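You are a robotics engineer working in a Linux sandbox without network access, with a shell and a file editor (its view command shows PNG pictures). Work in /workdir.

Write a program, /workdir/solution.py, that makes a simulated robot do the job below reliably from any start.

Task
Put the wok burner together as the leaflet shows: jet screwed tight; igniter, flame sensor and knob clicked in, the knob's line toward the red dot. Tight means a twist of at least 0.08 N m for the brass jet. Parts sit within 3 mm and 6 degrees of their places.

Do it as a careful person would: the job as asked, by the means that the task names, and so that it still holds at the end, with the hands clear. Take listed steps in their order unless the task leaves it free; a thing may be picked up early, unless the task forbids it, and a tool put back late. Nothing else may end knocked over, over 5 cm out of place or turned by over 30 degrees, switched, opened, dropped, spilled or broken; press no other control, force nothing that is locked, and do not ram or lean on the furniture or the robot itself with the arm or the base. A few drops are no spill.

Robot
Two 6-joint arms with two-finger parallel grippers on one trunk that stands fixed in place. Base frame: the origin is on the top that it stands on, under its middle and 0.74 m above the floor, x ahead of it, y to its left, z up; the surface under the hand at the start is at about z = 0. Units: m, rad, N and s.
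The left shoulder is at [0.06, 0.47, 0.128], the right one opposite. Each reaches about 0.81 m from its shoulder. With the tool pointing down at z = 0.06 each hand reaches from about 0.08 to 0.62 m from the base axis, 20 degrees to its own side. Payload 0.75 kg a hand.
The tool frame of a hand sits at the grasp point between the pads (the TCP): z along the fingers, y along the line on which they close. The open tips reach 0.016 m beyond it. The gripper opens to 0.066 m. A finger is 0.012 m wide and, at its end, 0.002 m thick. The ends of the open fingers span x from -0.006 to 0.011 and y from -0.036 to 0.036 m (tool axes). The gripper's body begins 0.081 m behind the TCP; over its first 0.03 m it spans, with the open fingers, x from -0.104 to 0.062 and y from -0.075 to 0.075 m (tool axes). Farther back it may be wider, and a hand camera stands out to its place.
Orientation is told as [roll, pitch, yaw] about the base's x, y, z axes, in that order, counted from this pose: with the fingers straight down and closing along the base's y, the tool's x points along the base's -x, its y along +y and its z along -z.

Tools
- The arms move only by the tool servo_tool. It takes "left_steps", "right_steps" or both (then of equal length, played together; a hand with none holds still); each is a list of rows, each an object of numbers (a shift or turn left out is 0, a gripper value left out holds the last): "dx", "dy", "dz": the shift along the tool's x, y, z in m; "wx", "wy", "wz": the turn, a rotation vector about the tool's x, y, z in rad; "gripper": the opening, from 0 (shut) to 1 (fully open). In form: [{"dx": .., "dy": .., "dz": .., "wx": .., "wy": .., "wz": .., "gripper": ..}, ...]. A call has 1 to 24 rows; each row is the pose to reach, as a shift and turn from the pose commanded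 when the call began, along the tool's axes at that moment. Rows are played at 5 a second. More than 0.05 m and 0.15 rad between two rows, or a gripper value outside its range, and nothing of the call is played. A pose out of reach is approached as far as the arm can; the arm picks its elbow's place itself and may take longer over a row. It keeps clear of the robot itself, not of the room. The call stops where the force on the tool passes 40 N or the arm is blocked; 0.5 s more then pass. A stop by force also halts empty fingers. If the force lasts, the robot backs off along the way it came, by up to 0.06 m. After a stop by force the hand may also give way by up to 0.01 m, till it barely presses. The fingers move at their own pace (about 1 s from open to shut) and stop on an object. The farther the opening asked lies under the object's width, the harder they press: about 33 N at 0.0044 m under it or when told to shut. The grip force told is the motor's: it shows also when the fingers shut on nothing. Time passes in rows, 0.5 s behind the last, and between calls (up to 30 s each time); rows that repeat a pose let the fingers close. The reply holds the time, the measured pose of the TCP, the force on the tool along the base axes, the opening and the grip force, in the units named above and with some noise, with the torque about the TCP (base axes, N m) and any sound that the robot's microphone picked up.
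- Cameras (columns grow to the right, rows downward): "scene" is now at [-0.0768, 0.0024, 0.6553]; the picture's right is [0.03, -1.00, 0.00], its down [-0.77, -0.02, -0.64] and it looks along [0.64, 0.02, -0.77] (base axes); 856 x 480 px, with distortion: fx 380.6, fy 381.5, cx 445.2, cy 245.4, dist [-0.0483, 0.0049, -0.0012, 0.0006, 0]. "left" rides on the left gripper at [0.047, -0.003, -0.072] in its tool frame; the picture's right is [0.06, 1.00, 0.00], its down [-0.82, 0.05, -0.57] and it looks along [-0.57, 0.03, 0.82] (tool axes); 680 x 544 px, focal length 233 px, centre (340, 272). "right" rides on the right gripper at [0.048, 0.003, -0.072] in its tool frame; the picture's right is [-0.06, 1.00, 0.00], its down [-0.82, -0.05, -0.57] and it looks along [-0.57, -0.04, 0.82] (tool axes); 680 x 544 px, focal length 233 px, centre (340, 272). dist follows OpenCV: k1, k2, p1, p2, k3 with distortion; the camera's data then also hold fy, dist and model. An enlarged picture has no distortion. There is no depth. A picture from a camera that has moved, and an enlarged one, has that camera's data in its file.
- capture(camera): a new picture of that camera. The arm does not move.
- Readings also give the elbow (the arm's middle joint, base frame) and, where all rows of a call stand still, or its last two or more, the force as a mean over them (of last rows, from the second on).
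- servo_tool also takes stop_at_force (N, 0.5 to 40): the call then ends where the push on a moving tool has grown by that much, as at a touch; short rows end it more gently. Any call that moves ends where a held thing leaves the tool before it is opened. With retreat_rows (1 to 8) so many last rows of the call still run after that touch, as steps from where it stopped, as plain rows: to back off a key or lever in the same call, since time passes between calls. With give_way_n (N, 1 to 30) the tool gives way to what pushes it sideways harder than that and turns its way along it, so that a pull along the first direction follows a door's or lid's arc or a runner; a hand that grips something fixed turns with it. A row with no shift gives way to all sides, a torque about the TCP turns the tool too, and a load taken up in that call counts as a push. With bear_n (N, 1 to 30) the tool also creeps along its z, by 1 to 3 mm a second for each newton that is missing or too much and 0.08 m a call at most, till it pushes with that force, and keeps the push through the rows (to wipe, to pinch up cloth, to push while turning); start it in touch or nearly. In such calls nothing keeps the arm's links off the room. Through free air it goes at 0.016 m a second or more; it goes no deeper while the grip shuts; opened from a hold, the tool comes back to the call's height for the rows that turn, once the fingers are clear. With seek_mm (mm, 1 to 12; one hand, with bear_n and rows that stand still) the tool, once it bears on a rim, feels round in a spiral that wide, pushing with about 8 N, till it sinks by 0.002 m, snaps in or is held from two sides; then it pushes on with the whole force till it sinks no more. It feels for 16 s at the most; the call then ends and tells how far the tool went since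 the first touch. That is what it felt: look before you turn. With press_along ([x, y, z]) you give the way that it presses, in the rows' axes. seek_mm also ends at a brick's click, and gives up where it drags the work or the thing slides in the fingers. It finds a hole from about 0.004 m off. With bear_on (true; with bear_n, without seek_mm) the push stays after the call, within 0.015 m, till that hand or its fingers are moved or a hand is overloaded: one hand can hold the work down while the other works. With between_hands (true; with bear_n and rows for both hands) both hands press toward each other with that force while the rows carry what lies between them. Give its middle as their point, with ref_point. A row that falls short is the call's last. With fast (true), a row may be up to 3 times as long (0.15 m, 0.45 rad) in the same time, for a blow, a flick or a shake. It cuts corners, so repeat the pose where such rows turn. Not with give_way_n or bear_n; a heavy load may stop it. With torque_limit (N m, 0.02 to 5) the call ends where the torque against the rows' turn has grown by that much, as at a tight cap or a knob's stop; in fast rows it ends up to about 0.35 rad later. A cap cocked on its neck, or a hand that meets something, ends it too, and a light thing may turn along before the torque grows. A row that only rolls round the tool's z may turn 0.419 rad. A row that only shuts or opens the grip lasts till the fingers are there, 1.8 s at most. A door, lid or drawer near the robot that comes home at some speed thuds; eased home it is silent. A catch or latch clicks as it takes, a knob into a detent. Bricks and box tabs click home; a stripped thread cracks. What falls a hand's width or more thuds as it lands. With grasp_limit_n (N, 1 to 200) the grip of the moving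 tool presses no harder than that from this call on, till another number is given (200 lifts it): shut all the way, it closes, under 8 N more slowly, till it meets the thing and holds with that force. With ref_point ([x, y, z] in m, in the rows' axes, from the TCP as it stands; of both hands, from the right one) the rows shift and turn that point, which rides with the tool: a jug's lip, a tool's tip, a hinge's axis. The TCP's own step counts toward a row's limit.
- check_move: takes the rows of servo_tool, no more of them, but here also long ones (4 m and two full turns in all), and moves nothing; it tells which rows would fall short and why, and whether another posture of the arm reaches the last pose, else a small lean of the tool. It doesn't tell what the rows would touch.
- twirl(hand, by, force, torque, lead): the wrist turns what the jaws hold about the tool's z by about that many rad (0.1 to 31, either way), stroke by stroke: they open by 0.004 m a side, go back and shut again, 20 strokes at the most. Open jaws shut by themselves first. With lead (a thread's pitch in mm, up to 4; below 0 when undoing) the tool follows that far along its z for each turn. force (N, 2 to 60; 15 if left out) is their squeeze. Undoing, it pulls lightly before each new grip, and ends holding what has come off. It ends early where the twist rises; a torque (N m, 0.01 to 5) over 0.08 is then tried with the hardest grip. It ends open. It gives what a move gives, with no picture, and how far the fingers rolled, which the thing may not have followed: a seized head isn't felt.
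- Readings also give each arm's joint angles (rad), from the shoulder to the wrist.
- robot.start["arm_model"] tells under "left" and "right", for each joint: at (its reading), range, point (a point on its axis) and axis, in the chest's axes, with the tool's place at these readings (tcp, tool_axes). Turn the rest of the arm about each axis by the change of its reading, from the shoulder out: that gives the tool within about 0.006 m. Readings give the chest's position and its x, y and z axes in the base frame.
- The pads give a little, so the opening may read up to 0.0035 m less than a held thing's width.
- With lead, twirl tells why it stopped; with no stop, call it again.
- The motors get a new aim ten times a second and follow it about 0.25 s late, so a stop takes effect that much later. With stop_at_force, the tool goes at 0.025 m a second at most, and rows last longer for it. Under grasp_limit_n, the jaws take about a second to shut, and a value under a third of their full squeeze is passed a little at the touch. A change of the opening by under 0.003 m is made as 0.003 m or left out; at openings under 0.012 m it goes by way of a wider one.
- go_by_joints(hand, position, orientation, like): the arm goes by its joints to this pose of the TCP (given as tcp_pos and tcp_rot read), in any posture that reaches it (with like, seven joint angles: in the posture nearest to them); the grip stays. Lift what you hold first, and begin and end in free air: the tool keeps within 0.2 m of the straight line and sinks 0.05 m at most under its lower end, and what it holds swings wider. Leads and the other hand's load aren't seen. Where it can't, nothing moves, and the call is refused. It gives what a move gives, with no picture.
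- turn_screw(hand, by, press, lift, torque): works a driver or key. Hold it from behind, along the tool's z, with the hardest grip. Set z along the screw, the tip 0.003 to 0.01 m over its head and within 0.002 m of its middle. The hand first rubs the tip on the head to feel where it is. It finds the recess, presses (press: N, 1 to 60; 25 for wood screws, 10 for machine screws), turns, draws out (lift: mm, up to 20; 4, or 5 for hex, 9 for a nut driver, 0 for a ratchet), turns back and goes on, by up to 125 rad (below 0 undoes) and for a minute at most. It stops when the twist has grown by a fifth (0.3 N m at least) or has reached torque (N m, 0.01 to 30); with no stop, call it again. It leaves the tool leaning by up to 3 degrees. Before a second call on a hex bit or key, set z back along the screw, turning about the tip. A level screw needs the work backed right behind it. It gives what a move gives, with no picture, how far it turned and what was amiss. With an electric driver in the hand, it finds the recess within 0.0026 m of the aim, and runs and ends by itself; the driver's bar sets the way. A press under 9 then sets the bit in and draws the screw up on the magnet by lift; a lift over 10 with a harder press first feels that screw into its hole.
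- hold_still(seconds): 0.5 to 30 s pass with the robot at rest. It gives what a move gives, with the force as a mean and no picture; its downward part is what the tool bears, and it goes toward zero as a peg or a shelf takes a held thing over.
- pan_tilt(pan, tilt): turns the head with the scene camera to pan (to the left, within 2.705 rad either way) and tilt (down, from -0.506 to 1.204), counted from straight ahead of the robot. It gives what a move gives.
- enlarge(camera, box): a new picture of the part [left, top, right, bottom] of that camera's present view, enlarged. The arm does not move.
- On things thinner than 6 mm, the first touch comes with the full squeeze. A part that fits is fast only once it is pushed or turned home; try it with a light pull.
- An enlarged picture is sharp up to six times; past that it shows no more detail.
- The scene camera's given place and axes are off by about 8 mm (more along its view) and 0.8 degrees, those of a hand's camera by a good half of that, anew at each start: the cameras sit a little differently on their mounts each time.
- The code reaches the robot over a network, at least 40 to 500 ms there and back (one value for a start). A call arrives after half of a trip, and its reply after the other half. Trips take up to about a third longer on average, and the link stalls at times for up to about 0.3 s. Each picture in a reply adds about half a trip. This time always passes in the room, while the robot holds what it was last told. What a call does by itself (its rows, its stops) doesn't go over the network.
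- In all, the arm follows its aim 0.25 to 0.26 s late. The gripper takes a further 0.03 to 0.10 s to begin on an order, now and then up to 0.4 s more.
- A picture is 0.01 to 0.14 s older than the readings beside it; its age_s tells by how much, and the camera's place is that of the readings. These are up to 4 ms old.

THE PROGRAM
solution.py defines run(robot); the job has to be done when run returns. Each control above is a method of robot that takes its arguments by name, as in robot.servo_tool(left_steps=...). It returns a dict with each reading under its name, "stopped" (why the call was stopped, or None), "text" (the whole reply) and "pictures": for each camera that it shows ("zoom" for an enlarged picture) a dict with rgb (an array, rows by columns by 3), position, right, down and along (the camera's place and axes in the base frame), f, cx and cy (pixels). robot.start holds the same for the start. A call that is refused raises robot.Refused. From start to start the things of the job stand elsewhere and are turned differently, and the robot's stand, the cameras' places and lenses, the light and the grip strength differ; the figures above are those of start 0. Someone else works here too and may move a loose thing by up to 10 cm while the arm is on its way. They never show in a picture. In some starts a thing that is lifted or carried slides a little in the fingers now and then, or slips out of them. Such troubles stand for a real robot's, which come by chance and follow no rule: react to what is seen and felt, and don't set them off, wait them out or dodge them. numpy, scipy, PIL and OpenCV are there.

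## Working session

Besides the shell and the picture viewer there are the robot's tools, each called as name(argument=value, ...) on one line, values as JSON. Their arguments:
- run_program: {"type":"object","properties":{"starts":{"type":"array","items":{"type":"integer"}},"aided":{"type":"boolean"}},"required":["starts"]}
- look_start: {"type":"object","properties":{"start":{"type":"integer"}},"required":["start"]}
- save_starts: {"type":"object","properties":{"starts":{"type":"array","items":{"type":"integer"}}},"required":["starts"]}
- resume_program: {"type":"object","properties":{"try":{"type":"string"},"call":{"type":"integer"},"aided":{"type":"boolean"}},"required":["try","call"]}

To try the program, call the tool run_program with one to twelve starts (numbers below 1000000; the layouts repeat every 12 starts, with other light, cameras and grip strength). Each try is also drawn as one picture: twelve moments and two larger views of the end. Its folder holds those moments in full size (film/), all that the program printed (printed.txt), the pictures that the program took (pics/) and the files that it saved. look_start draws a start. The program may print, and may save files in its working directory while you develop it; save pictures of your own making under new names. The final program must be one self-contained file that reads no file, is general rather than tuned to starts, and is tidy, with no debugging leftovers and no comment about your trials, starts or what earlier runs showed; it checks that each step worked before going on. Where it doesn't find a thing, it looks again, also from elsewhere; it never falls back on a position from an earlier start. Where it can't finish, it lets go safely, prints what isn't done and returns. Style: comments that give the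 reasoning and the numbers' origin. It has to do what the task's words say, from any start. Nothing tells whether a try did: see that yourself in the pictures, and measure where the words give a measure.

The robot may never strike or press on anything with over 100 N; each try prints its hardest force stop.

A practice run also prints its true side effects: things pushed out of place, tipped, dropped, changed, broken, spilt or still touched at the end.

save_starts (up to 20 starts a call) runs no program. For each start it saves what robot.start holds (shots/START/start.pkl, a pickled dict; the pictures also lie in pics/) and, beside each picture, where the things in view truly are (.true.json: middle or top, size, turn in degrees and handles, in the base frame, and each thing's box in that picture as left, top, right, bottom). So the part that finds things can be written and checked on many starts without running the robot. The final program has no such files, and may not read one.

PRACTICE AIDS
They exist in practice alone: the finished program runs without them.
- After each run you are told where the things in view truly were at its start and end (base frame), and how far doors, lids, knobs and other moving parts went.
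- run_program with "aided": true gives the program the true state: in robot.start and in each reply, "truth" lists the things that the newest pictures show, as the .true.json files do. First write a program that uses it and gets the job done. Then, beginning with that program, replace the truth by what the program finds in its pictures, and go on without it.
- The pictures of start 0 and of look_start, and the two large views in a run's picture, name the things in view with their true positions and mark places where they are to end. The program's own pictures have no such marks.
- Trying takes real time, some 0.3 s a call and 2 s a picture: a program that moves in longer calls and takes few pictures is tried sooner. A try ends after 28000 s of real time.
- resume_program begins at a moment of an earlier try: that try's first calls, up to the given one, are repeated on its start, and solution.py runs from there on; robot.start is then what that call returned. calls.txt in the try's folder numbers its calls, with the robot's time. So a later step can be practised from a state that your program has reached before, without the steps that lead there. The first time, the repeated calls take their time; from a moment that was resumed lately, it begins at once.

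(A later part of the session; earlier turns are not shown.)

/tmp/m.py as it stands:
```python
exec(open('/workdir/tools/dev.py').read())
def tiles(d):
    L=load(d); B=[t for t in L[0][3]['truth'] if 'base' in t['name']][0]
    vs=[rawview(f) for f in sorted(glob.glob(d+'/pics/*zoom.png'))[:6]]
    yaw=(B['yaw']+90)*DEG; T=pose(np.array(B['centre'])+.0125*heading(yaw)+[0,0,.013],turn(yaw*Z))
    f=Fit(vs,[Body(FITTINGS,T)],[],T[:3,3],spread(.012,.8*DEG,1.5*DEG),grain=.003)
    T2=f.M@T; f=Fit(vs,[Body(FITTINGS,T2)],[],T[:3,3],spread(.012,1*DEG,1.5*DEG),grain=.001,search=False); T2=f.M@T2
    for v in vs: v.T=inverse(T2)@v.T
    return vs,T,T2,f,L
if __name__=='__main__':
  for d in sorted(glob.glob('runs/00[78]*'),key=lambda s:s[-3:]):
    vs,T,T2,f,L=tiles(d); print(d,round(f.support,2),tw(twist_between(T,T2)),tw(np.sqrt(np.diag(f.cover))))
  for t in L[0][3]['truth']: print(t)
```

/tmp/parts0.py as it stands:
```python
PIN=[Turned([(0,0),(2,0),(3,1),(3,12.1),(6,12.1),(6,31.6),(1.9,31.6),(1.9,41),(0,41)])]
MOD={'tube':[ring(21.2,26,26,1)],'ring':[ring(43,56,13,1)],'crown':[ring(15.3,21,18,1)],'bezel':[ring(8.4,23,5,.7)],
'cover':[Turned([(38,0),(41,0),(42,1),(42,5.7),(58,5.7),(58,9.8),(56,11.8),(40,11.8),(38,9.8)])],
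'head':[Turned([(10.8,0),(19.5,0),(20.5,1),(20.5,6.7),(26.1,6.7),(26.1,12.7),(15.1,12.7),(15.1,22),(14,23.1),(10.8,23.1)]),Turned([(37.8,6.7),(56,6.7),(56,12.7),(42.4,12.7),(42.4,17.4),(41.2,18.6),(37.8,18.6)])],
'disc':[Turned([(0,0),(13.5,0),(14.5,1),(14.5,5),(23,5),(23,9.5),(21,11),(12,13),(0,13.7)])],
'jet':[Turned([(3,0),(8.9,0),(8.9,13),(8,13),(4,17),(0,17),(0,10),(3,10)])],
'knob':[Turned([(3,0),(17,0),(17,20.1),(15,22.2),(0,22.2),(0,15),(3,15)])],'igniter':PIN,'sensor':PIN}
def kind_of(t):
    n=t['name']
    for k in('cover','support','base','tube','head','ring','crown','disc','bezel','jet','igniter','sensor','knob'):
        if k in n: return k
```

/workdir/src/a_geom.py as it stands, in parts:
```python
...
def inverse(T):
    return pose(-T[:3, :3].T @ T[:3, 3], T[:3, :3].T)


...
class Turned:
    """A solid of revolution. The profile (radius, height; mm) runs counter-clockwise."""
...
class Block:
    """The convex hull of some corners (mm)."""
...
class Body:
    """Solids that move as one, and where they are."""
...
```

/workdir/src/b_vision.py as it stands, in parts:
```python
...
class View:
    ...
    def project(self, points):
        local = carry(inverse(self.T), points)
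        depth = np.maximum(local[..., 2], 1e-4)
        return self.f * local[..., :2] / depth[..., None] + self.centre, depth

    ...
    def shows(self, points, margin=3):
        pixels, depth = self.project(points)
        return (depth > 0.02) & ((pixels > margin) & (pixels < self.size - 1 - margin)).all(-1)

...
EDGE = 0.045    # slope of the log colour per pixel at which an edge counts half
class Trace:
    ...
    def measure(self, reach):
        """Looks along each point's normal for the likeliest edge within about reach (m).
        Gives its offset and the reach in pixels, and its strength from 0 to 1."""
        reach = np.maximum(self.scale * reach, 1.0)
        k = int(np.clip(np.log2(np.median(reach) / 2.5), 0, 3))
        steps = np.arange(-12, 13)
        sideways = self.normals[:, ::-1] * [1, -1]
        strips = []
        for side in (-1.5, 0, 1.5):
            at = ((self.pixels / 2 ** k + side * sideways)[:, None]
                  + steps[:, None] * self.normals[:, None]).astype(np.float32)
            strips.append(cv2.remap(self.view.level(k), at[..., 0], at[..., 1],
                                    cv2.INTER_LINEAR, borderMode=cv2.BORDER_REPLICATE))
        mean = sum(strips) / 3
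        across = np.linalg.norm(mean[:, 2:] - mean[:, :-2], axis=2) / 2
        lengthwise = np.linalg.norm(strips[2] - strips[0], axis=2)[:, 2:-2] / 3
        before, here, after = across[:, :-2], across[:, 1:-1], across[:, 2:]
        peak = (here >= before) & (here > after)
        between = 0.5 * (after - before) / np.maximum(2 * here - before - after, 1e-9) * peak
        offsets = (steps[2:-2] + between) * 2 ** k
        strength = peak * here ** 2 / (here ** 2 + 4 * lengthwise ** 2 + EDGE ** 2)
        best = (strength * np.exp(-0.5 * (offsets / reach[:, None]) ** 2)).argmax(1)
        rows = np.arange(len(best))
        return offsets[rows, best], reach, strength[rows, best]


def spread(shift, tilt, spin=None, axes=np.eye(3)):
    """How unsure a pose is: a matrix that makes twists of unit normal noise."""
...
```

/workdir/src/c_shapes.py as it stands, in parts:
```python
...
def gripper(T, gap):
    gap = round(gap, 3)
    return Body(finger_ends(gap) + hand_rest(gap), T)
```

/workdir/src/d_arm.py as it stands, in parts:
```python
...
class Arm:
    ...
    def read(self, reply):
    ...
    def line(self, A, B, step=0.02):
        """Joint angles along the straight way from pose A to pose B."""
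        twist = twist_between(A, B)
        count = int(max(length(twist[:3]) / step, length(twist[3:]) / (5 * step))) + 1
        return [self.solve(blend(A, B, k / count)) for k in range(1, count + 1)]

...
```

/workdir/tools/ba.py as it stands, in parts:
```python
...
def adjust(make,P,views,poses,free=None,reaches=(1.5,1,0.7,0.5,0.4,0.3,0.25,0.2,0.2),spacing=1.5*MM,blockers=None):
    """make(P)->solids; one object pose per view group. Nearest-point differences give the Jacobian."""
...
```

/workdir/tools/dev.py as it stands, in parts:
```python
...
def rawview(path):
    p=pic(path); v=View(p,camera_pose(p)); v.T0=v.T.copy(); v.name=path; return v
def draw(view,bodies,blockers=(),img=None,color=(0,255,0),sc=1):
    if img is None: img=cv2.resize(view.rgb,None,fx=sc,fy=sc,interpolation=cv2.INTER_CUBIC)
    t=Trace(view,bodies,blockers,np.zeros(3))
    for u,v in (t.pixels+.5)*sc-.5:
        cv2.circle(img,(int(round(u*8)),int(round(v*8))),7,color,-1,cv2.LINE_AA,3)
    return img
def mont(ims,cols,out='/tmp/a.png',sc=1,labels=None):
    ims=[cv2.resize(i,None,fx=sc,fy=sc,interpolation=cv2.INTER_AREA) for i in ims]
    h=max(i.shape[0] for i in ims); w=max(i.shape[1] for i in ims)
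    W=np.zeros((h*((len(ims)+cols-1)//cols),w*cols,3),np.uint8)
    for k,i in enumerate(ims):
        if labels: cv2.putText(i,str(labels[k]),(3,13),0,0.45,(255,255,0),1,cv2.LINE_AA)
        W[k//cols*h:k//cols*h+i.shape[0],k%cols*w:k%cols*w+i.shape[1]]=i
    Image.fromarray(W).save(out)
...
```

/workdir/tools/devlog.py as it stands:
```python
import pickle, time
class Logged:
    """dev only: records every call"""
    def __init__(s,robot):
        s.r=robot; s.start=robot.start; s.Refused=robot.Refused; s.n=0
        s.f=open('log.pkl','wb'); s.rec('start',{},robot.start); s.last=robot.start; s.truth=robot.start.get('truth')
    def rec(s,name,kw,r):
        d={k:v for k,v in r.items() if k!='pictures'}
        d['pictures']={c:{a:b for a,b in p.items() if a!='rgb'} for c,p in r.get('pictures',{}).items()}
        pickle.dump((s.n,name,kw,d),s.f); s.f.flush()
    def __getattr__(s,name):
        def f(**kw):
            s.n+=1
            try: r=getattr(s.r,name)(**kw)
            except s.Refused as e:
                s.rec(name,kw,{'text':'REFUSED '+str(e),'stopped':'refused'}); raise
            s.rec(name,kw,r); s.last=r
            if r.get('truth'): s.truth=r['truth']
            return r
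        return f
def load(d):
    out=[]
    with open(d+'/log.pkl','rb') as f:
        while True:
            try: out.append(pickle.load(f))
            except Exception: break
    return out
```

View /tmp/a.png

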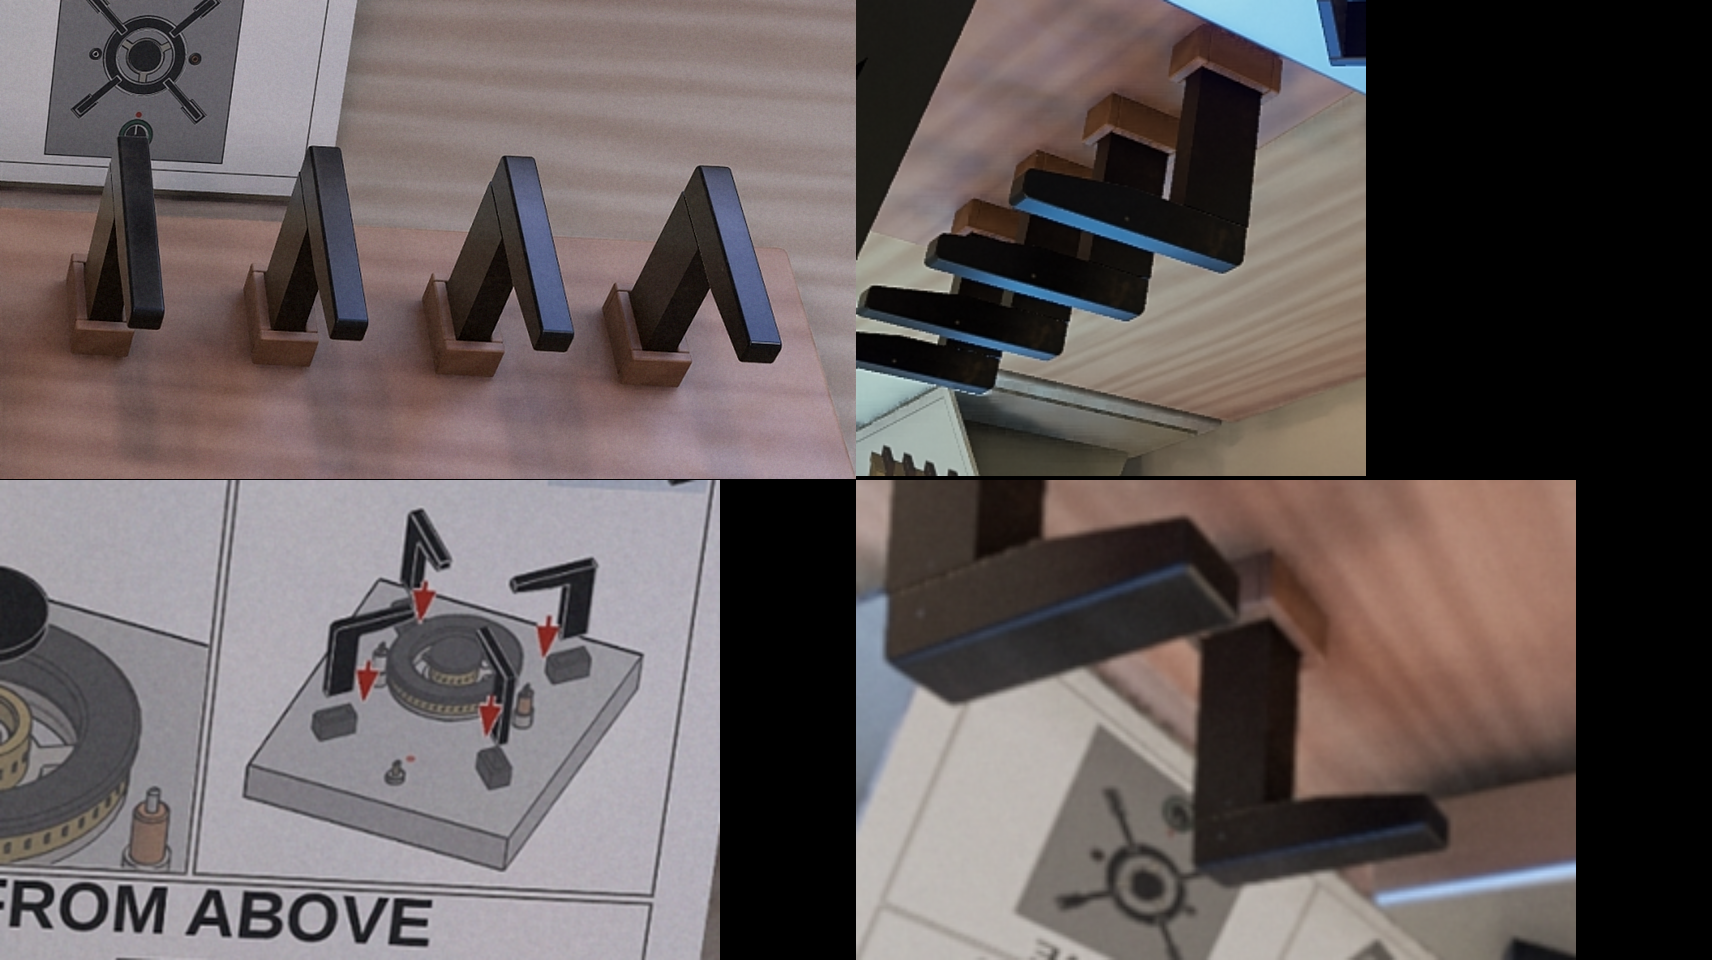

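```bash
cd /workdir && cat > /tmp/m5.py <<'E'
__name__='x'
exec(open('/workdir/tools/ba.py').read()); exec(open('/tmp/m.py').read()); exec(open('/tmp/parts0.py').read())
class R: pass
# fittings from hand cameras and head
def fit_make(P):
    g=type('g',(),P)
    return [peg(g.dr,0,.1,at=(g.dx,0)),Turned([(g.ri,0),(g.ro,0),(g.ro,g.rh-g.rc),(g.ro-g.rc,g.rh),(g.ri,g.rh)]),
    Turned([(0,0),(g.br,0),(g.br,g.bh),(g.sr,g.bh),(g.sr,g.sh-1),(g.sr-1,g.sh),(0,g.sh)]),
    Turned([(0,0),(g.kr,0),(g.kr,g.kh-1),(g.kr-1,g.kh),(g.pr,g.kh),(g.pr,g.ph-1.2),(g.pr-1.2,g.ph),(0,g.ph)],at=(g.kx,0)),
    *(Turned([(3,0),(g.orr,0),(g.orr,g.oh),(g.oi,g.oh),(3,g.oh-1.2)],at=(0,y)) for y in(g.oy,-g.oy)),
    *(box(xs,ys,(0,g.lh),a,creases=False) for a in SLOT_ANGLES for xs,ys in(((108-g.ll,108-g.li),(-g.lw,g.lw)),((108+g.li,108+g.ll),(-g.lw,g.lw)),((108.5-g.ll,107.5+g.ll),(g.lv,g.lw)),((108.5-g.ll,107.5+g.ll),(-g.lw,-g.lv))))]
P=dict(dr=3.9,dx=-84,ri=15.8,ro=20.8,rh=6.7,rc=1.6,br=7.9,bh=3.8,sr=2.9,sh=11.8,kr=8.1,kh=5.3,pr=2.9,ph=18.7,kx=-115,orr=8,oh=13.8,oi=4.1,oy=69,lh=17.3,ll=16.2,li=12.4,lw=9,lv=5.3)
views=[];poses=[];HV=[];TV=[]
for d in sorted(glob.glob('runs/00[78]*'),key=lambda s:s[-3:])[::2]:
    vs,T,T2,f,L=tiles(d); TV.append(vs)
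    views.append([vs[1],vs[4]]); poses.append(np.eye(4))
    for v in vs: v.block=[]
    for h in('left','right'):
        r=R(); r.start=L[0][3]; a=Arm(r,h)
        for k,fn in enumerate(sorted(glob.glob(d+f'/pics/*{h}.png'))[1:]):
            v=rawview(fn); v.T=inverse(T)@v.T; H=v.T@inverse(a.camera)@a.tips; bl=[gripper(H,.066)]
            g=Fit([v],[Body(FITTINGS,np.eye(4))],bl,v.eye,spread(.008,2*DEG),grain=.003)
            v.T=inverse(g.M)@v.T; v.block=[gripper(inverse(g.M)@H,.066)]; print(round(g.support,2),end=' ')
            if g.support>.5: 
                views.append([v]); poses.append(np.eye(4)); HV.append((h,k,v))
print(); adjust(fit_make,P,views,poses,reaches=(.6,.4,.3,.25),blockers=lambda v:v.block)
def mk(P):
    g=type('g',(),P); out=[]
    for y in(-190,-250,-310,-370):
        out+=[box((g.x-g.rl,g.x+g.rl),(y-g.rw,y+g.rw),(-45,-45+g.rh)),box((g.x-g.pl,g.x+g.pl),(y-g.pw,y+g.pw),(-45,-45+g.u),creases=False),
          Block([(g.x+x,y+s*g.pw,z-45) for s in(1,-1) for x,z in((g.pl,g.u),(g.pl,g.top),(g.tip,g.top),(g.tip,g.u2),(g.k,g.u))],creases=False)]
    out+=[Turned([(g.hR,-45),(g.hR,-45+g.hh),(g.hr,-45+g.hh),(g.hr,-45)],at=(g.hx,y)) for y in(-250,-310)]
    return out
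Q=dict(x=108,rl=16.5,rw=9.5,rh=14,pl=12,pw=5,u=63.5,top=78,tip=-62,u2=68,k=-48,hR=9,hh=14,hr=3.5,hx=-132)
V=[[vs[0],vs[3]] for vs in TV]+[[v] for h,k,v in HV if (h,k)in(('right',0),('right',2))]
adjust(mk,Q,V,[np.eye(4) for v in V],reaches=(1.5,1,.7,.5,.4,.3,.25),blockers=lambda v:v.block)
E
time python /tmp/m5.py
```

```text
0.0 0.0 0.0 0.0 0.0 0.0 0.0 0.0 0.0 0.0 0.0 0.0 0.0 0.0 0.0 0.0 0.0 0.0 0.0 0.0 0.0 0.0 0.0 0.0 0.0 0.0 0.0 0.0 0.0 0.0 0.0 0.0 0.0 0.0 0.0 0.0 
support [0.77 0.76 0.75 0.72 0.78 0.76 0.75 0.73 0.79 0.76 0.78 0.79]
dr=3.63(0.04), dx=-84.02(0.07), ri=15.80(0.03), ro=20.81(0.03), rh=6.51(0.06), rc=1.50(0.05), br=7.75(0.05), bh=3.28(0.13), sr=2.97(0.07), sh=11.61(0.17), kr=8.08(0.05), kh=5.68(0.20), pr=2.79(0.05), ph=19.34(0.23), kx=-115.03(0.10), orr=8.06(0.03), oh=13.63(0.08), oi=3.67(0.08), oy=69.03(0.03), lh=17.44(0.06), ll=16.05(0.02), li=12.37(0.04), lw=8.90(0.02), lv=5.41(0.03)
support [0.76 0.76 0.68 0.76 0.78 0.75 0.73 0.75 0.71 0.79 0.69 0.78]
x=107.28(0.42), rl=16.30(0.07), rw=9.27(0.03), rh=13.58(0.09), pl=11.50(0.07), pw=4.90(0.02), u=65.12(0.15), top=76.88(0.11), tip=-60.33(0.17), u2=69.66(0.17), k=-35.71(0.50), hR=8.94(0.04), hh=13.63(0.17), hr=3.26(0.06), hx=-131.32(0.42)
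real	0m10.560s
user	0m16.257s
sys	0m0.200s
```

```bash
cd /workdir && sed -i '1a os.environ.setdefault("OPENBLAS_NUM_THREADS","1")' tools/dev.py && sed -i 's/^class R: pass/class R: pass\ngripper=lambda T,g: Body(finger_ends(g)+hand_rest(g)[:2],T)/' /tmp/m5.py && cat >> /tmp/m5.py <<'E'
ims=[draw(v,[Body(fit_make(P)+mk(Q)+[box((-150,125),(-125,125),(-45,0))],np.eye(4),.003)],v.block) for h,k,v in HV[:6]]
mont(ims,3)
E
time python /tmp/m5.py
```

```text
0.53 0.71 0.69 0.52 0.63 0.64 0.54 0.69 0.64 0.54 0.65 0.66 0.43 0.56 0.54 0.53 0.62 0.56 0.55 0.71 0.72 0.47 0.57 0.58 0.44 0.56 0.58 0.56 0.67 0.67 0.49 0.68 0.63 0.57 0.7 0.66 
support [0.76 0.74 0.57 0.73 0.72 0.54 0.66 0.68 0.75 0.72 0.58 0.71 0.66 0.57 0.69 0.7  0.76 0.74 0.62 0.6  0.55 0.66 0.59 0.75 0.73 0.58 0.73 0.74 0.62 0.63 0.78
 0.74 0.61 0.64 0.59 0.7  0.7  0.76 0.77 0.71 0.66 0.59 0.73 0.69]
dr=3.59(0.02), dx=-84.04(0.03), ri=15.70(0.02), ro=20.76(0.02), rh=6.30(0.04), rc=1.39(0.03), br=7.70(0.03), bh=3.26(0.08), sr=2.86(0.05), sh=11.74(0.12), kr=8.05(0.02), kh=5.04(0.07), pr=2.80(0.02), ph=18.67(0.10), kx=-114.93(0.02), orr=7.99(0.02), oh=13.19(0.04), oi=3.19(0.04), oy=68.99(0.02), lh=17.06(0.03), ll=15.98(0.01), li=12.33(0.03), lw=8.86(0.01), lv=5.14(0.02)
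support [0.75 0.75 0.68 0.77 0.76 0.74 0.72 0.76 0.7  0.79 0.68 0.78 0.78 0.53 0.79 0.65 0.8  0.46 0.5  0.79 0.66 0.78 0.69]
x=107.65(0.41), rl=16.20(0.05), rw=9.27(0.03), rh=12.99(0.07), pl=11.13(0.04), pw=4.97(0.02), u=65.10(0.10), top=76.66(0.08), tip=-60.73(0.12), u2=69.51(0.11), k=-31.96(0.42), hR=8.86(0.03), hh=13.29(0.11), hr=3.12(0.05), hx=-131.67(0.41)
real	0m39.411s
user	0m38.708s
sys	0m0.550s
```

View /tmp/a.png

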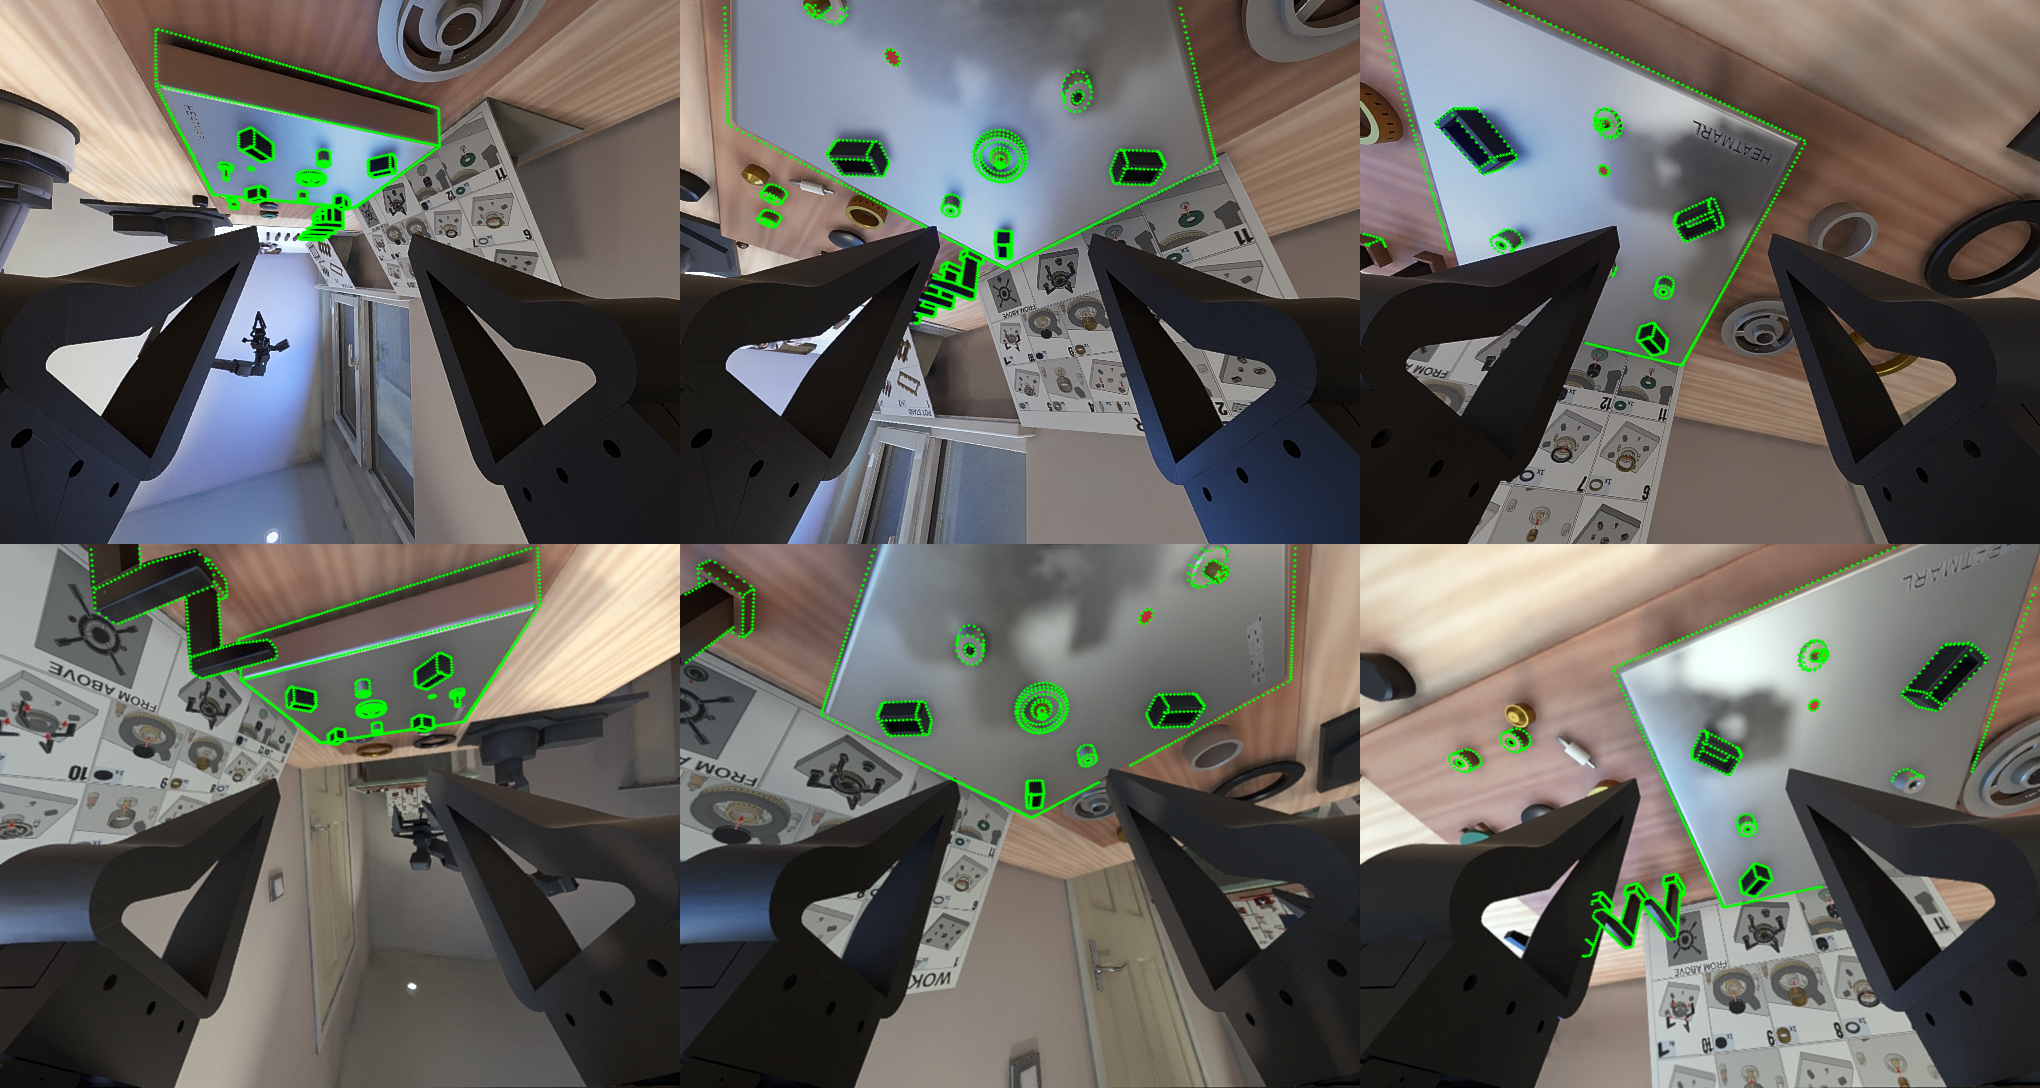

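```bash
cd /workdir && python - <<'E'
s=open('src/b_vision.py').read()
a=s.index('        mean = sum(strips) / 3'); b=s.index('        best = (strength * np.exp')
s=s[:a]+'''        mean = sum(strips) / 3
        across = np.linalg.norm(mean[:, 3:-1] - mean[:, 1:-3], axis=2) / 2
        lengthwise = np.linalg.norm(strips[2] - strips[0], axis=2)[:, 2:-2] / 3
        # The place is taken from the plain values: logarithms would push it to the dark side.
        slope = np.linalg.norm(np.exp(mean[:, 2:]) - np.exp(mean[:, :-2]), axis=2)
        before, here, after = slope[:, :-2], slope[:, 1:-1], slope[:, 2:]
        peak = (here >= before) & (here > after)
        between = 0.5 * (after - before) / np.maximum(2 * here - before - after, 1e-9) * peak
        offsets = (steps[2:-2] + between) * 2 ** k
        strength = peak * across ** 2 / (across ** 2 + 4 * lengthwise ** 2 + EDGE ** 2)
'''+s[b:]
open('src/b_vision.py','w').write(s)
E
time python /tmp/m5.py
cat > /tmp/m6.py <<'E'
__name__='x'
exec(open('/tmp/m.py').read())
ims=[]
for d in sorted(glob.glob('runs/00[78]*'),key=lambda s:s[-3:]):
    vs,T,T2,f,L=tiles(d)
    xs=np.arange(300,-330,-2.); ys=np.arange(620,-640,-2.)
    P=np.stack(np.broadcast_arrays(xs[:,None],ys[None],-57),-1)*MM; im=np.zeros(P.shape,np.uint8)
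    for v in vs:
        px=v.project(P)[0].astype(np.float32); m=v.shows(P); im[m]=cv2.remap(cv2.blur(v.rgb,(3,3)),px[...,0],px[...,1],cv2.INTER_LINEAR)[m]
    cv2.line(im,(200,70),(420,70),(0,255,0))
    ims.append(im)
mont(ims,3,labels=list(range(12)))
E
python /tmp/m6.py
```

```text
0.61 0.74 0.73 0.57 0.67 0.7 0.62 0.72 0.67 0.61 0.69 0.72 0.52 0.65 0.62 0.59 0.67 0.62 0.62 0.74 0.75 0.54 0.63 0.66 0.53 0.65 0.68 0.62 0.71 0.71 0.58 0.72 0.69 0.62 0.74 0.71 
support [0.77 0.75 0.62 0.74 0.74 0.58 0.68 0.71 0.76 0.73 0.63 0.72 0.67 0.62 0.69 0.73 0.77 0.75 0.54 0.67 0.64 0.6  0.67 0.63 0.76 0.73 0.63 0.74 0.75 0.54 0.64
 0.68 0.79 0.75 0.54 0.66 0.69 0.63 0.71 0.72 0.78 0.78 0.59 0.72 0.7  0.62 0.74 0.72]
dr=3.76(0.02), dx=-84.01(0.03), ri=15.77(0.02), ro=20.74(0.02), rh=6.48(0.03), rc=1.41(0.03), br=7.86(0.03), bh=3.52(0.08), sr=2.89(0.05), sh=12.04(0.11), kr=8.07(0.02), kh=5.15(0.07), pr=2.91(0.02), ph=18.81(0.09), kx=-114.93(0.02), orr=7.98(0.02), oh=13.47(0.04), oi=3.63(0.03), oy=69.00(0.02), lh=17.25(0.03), ll=16.11(0.01), li=12.43(0.03), lw=9.00(0.01), lv=5.24(0.02)
support [0.76 0.76 0.69 0.78 0.78 0.75 0.74 0.77 0.72 0.8  0.7  0.79 0.76 0.56 0.79 0.69 0.79 0.47 0.74 0.55 0.8  0.7  0.78 0.71]
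x=107.55(0.41), rl=16.30(0.05), rw=9.34(0.03), rh=13.38(0.07), pl=11.47(0.04), pw=5.02(0.02), u=65.11(0.10), top=76.89(0.08), tip=-60.60(0.11), u2=69.45(0.11), k=-32.29(0.41), hR=8.89(0.03), hh=13.79(0.11), hr=3.49(0.04), hx=-131.57(0.41)
real	0m44.696s
user	0m43.635s
sys	0m0.636s
```

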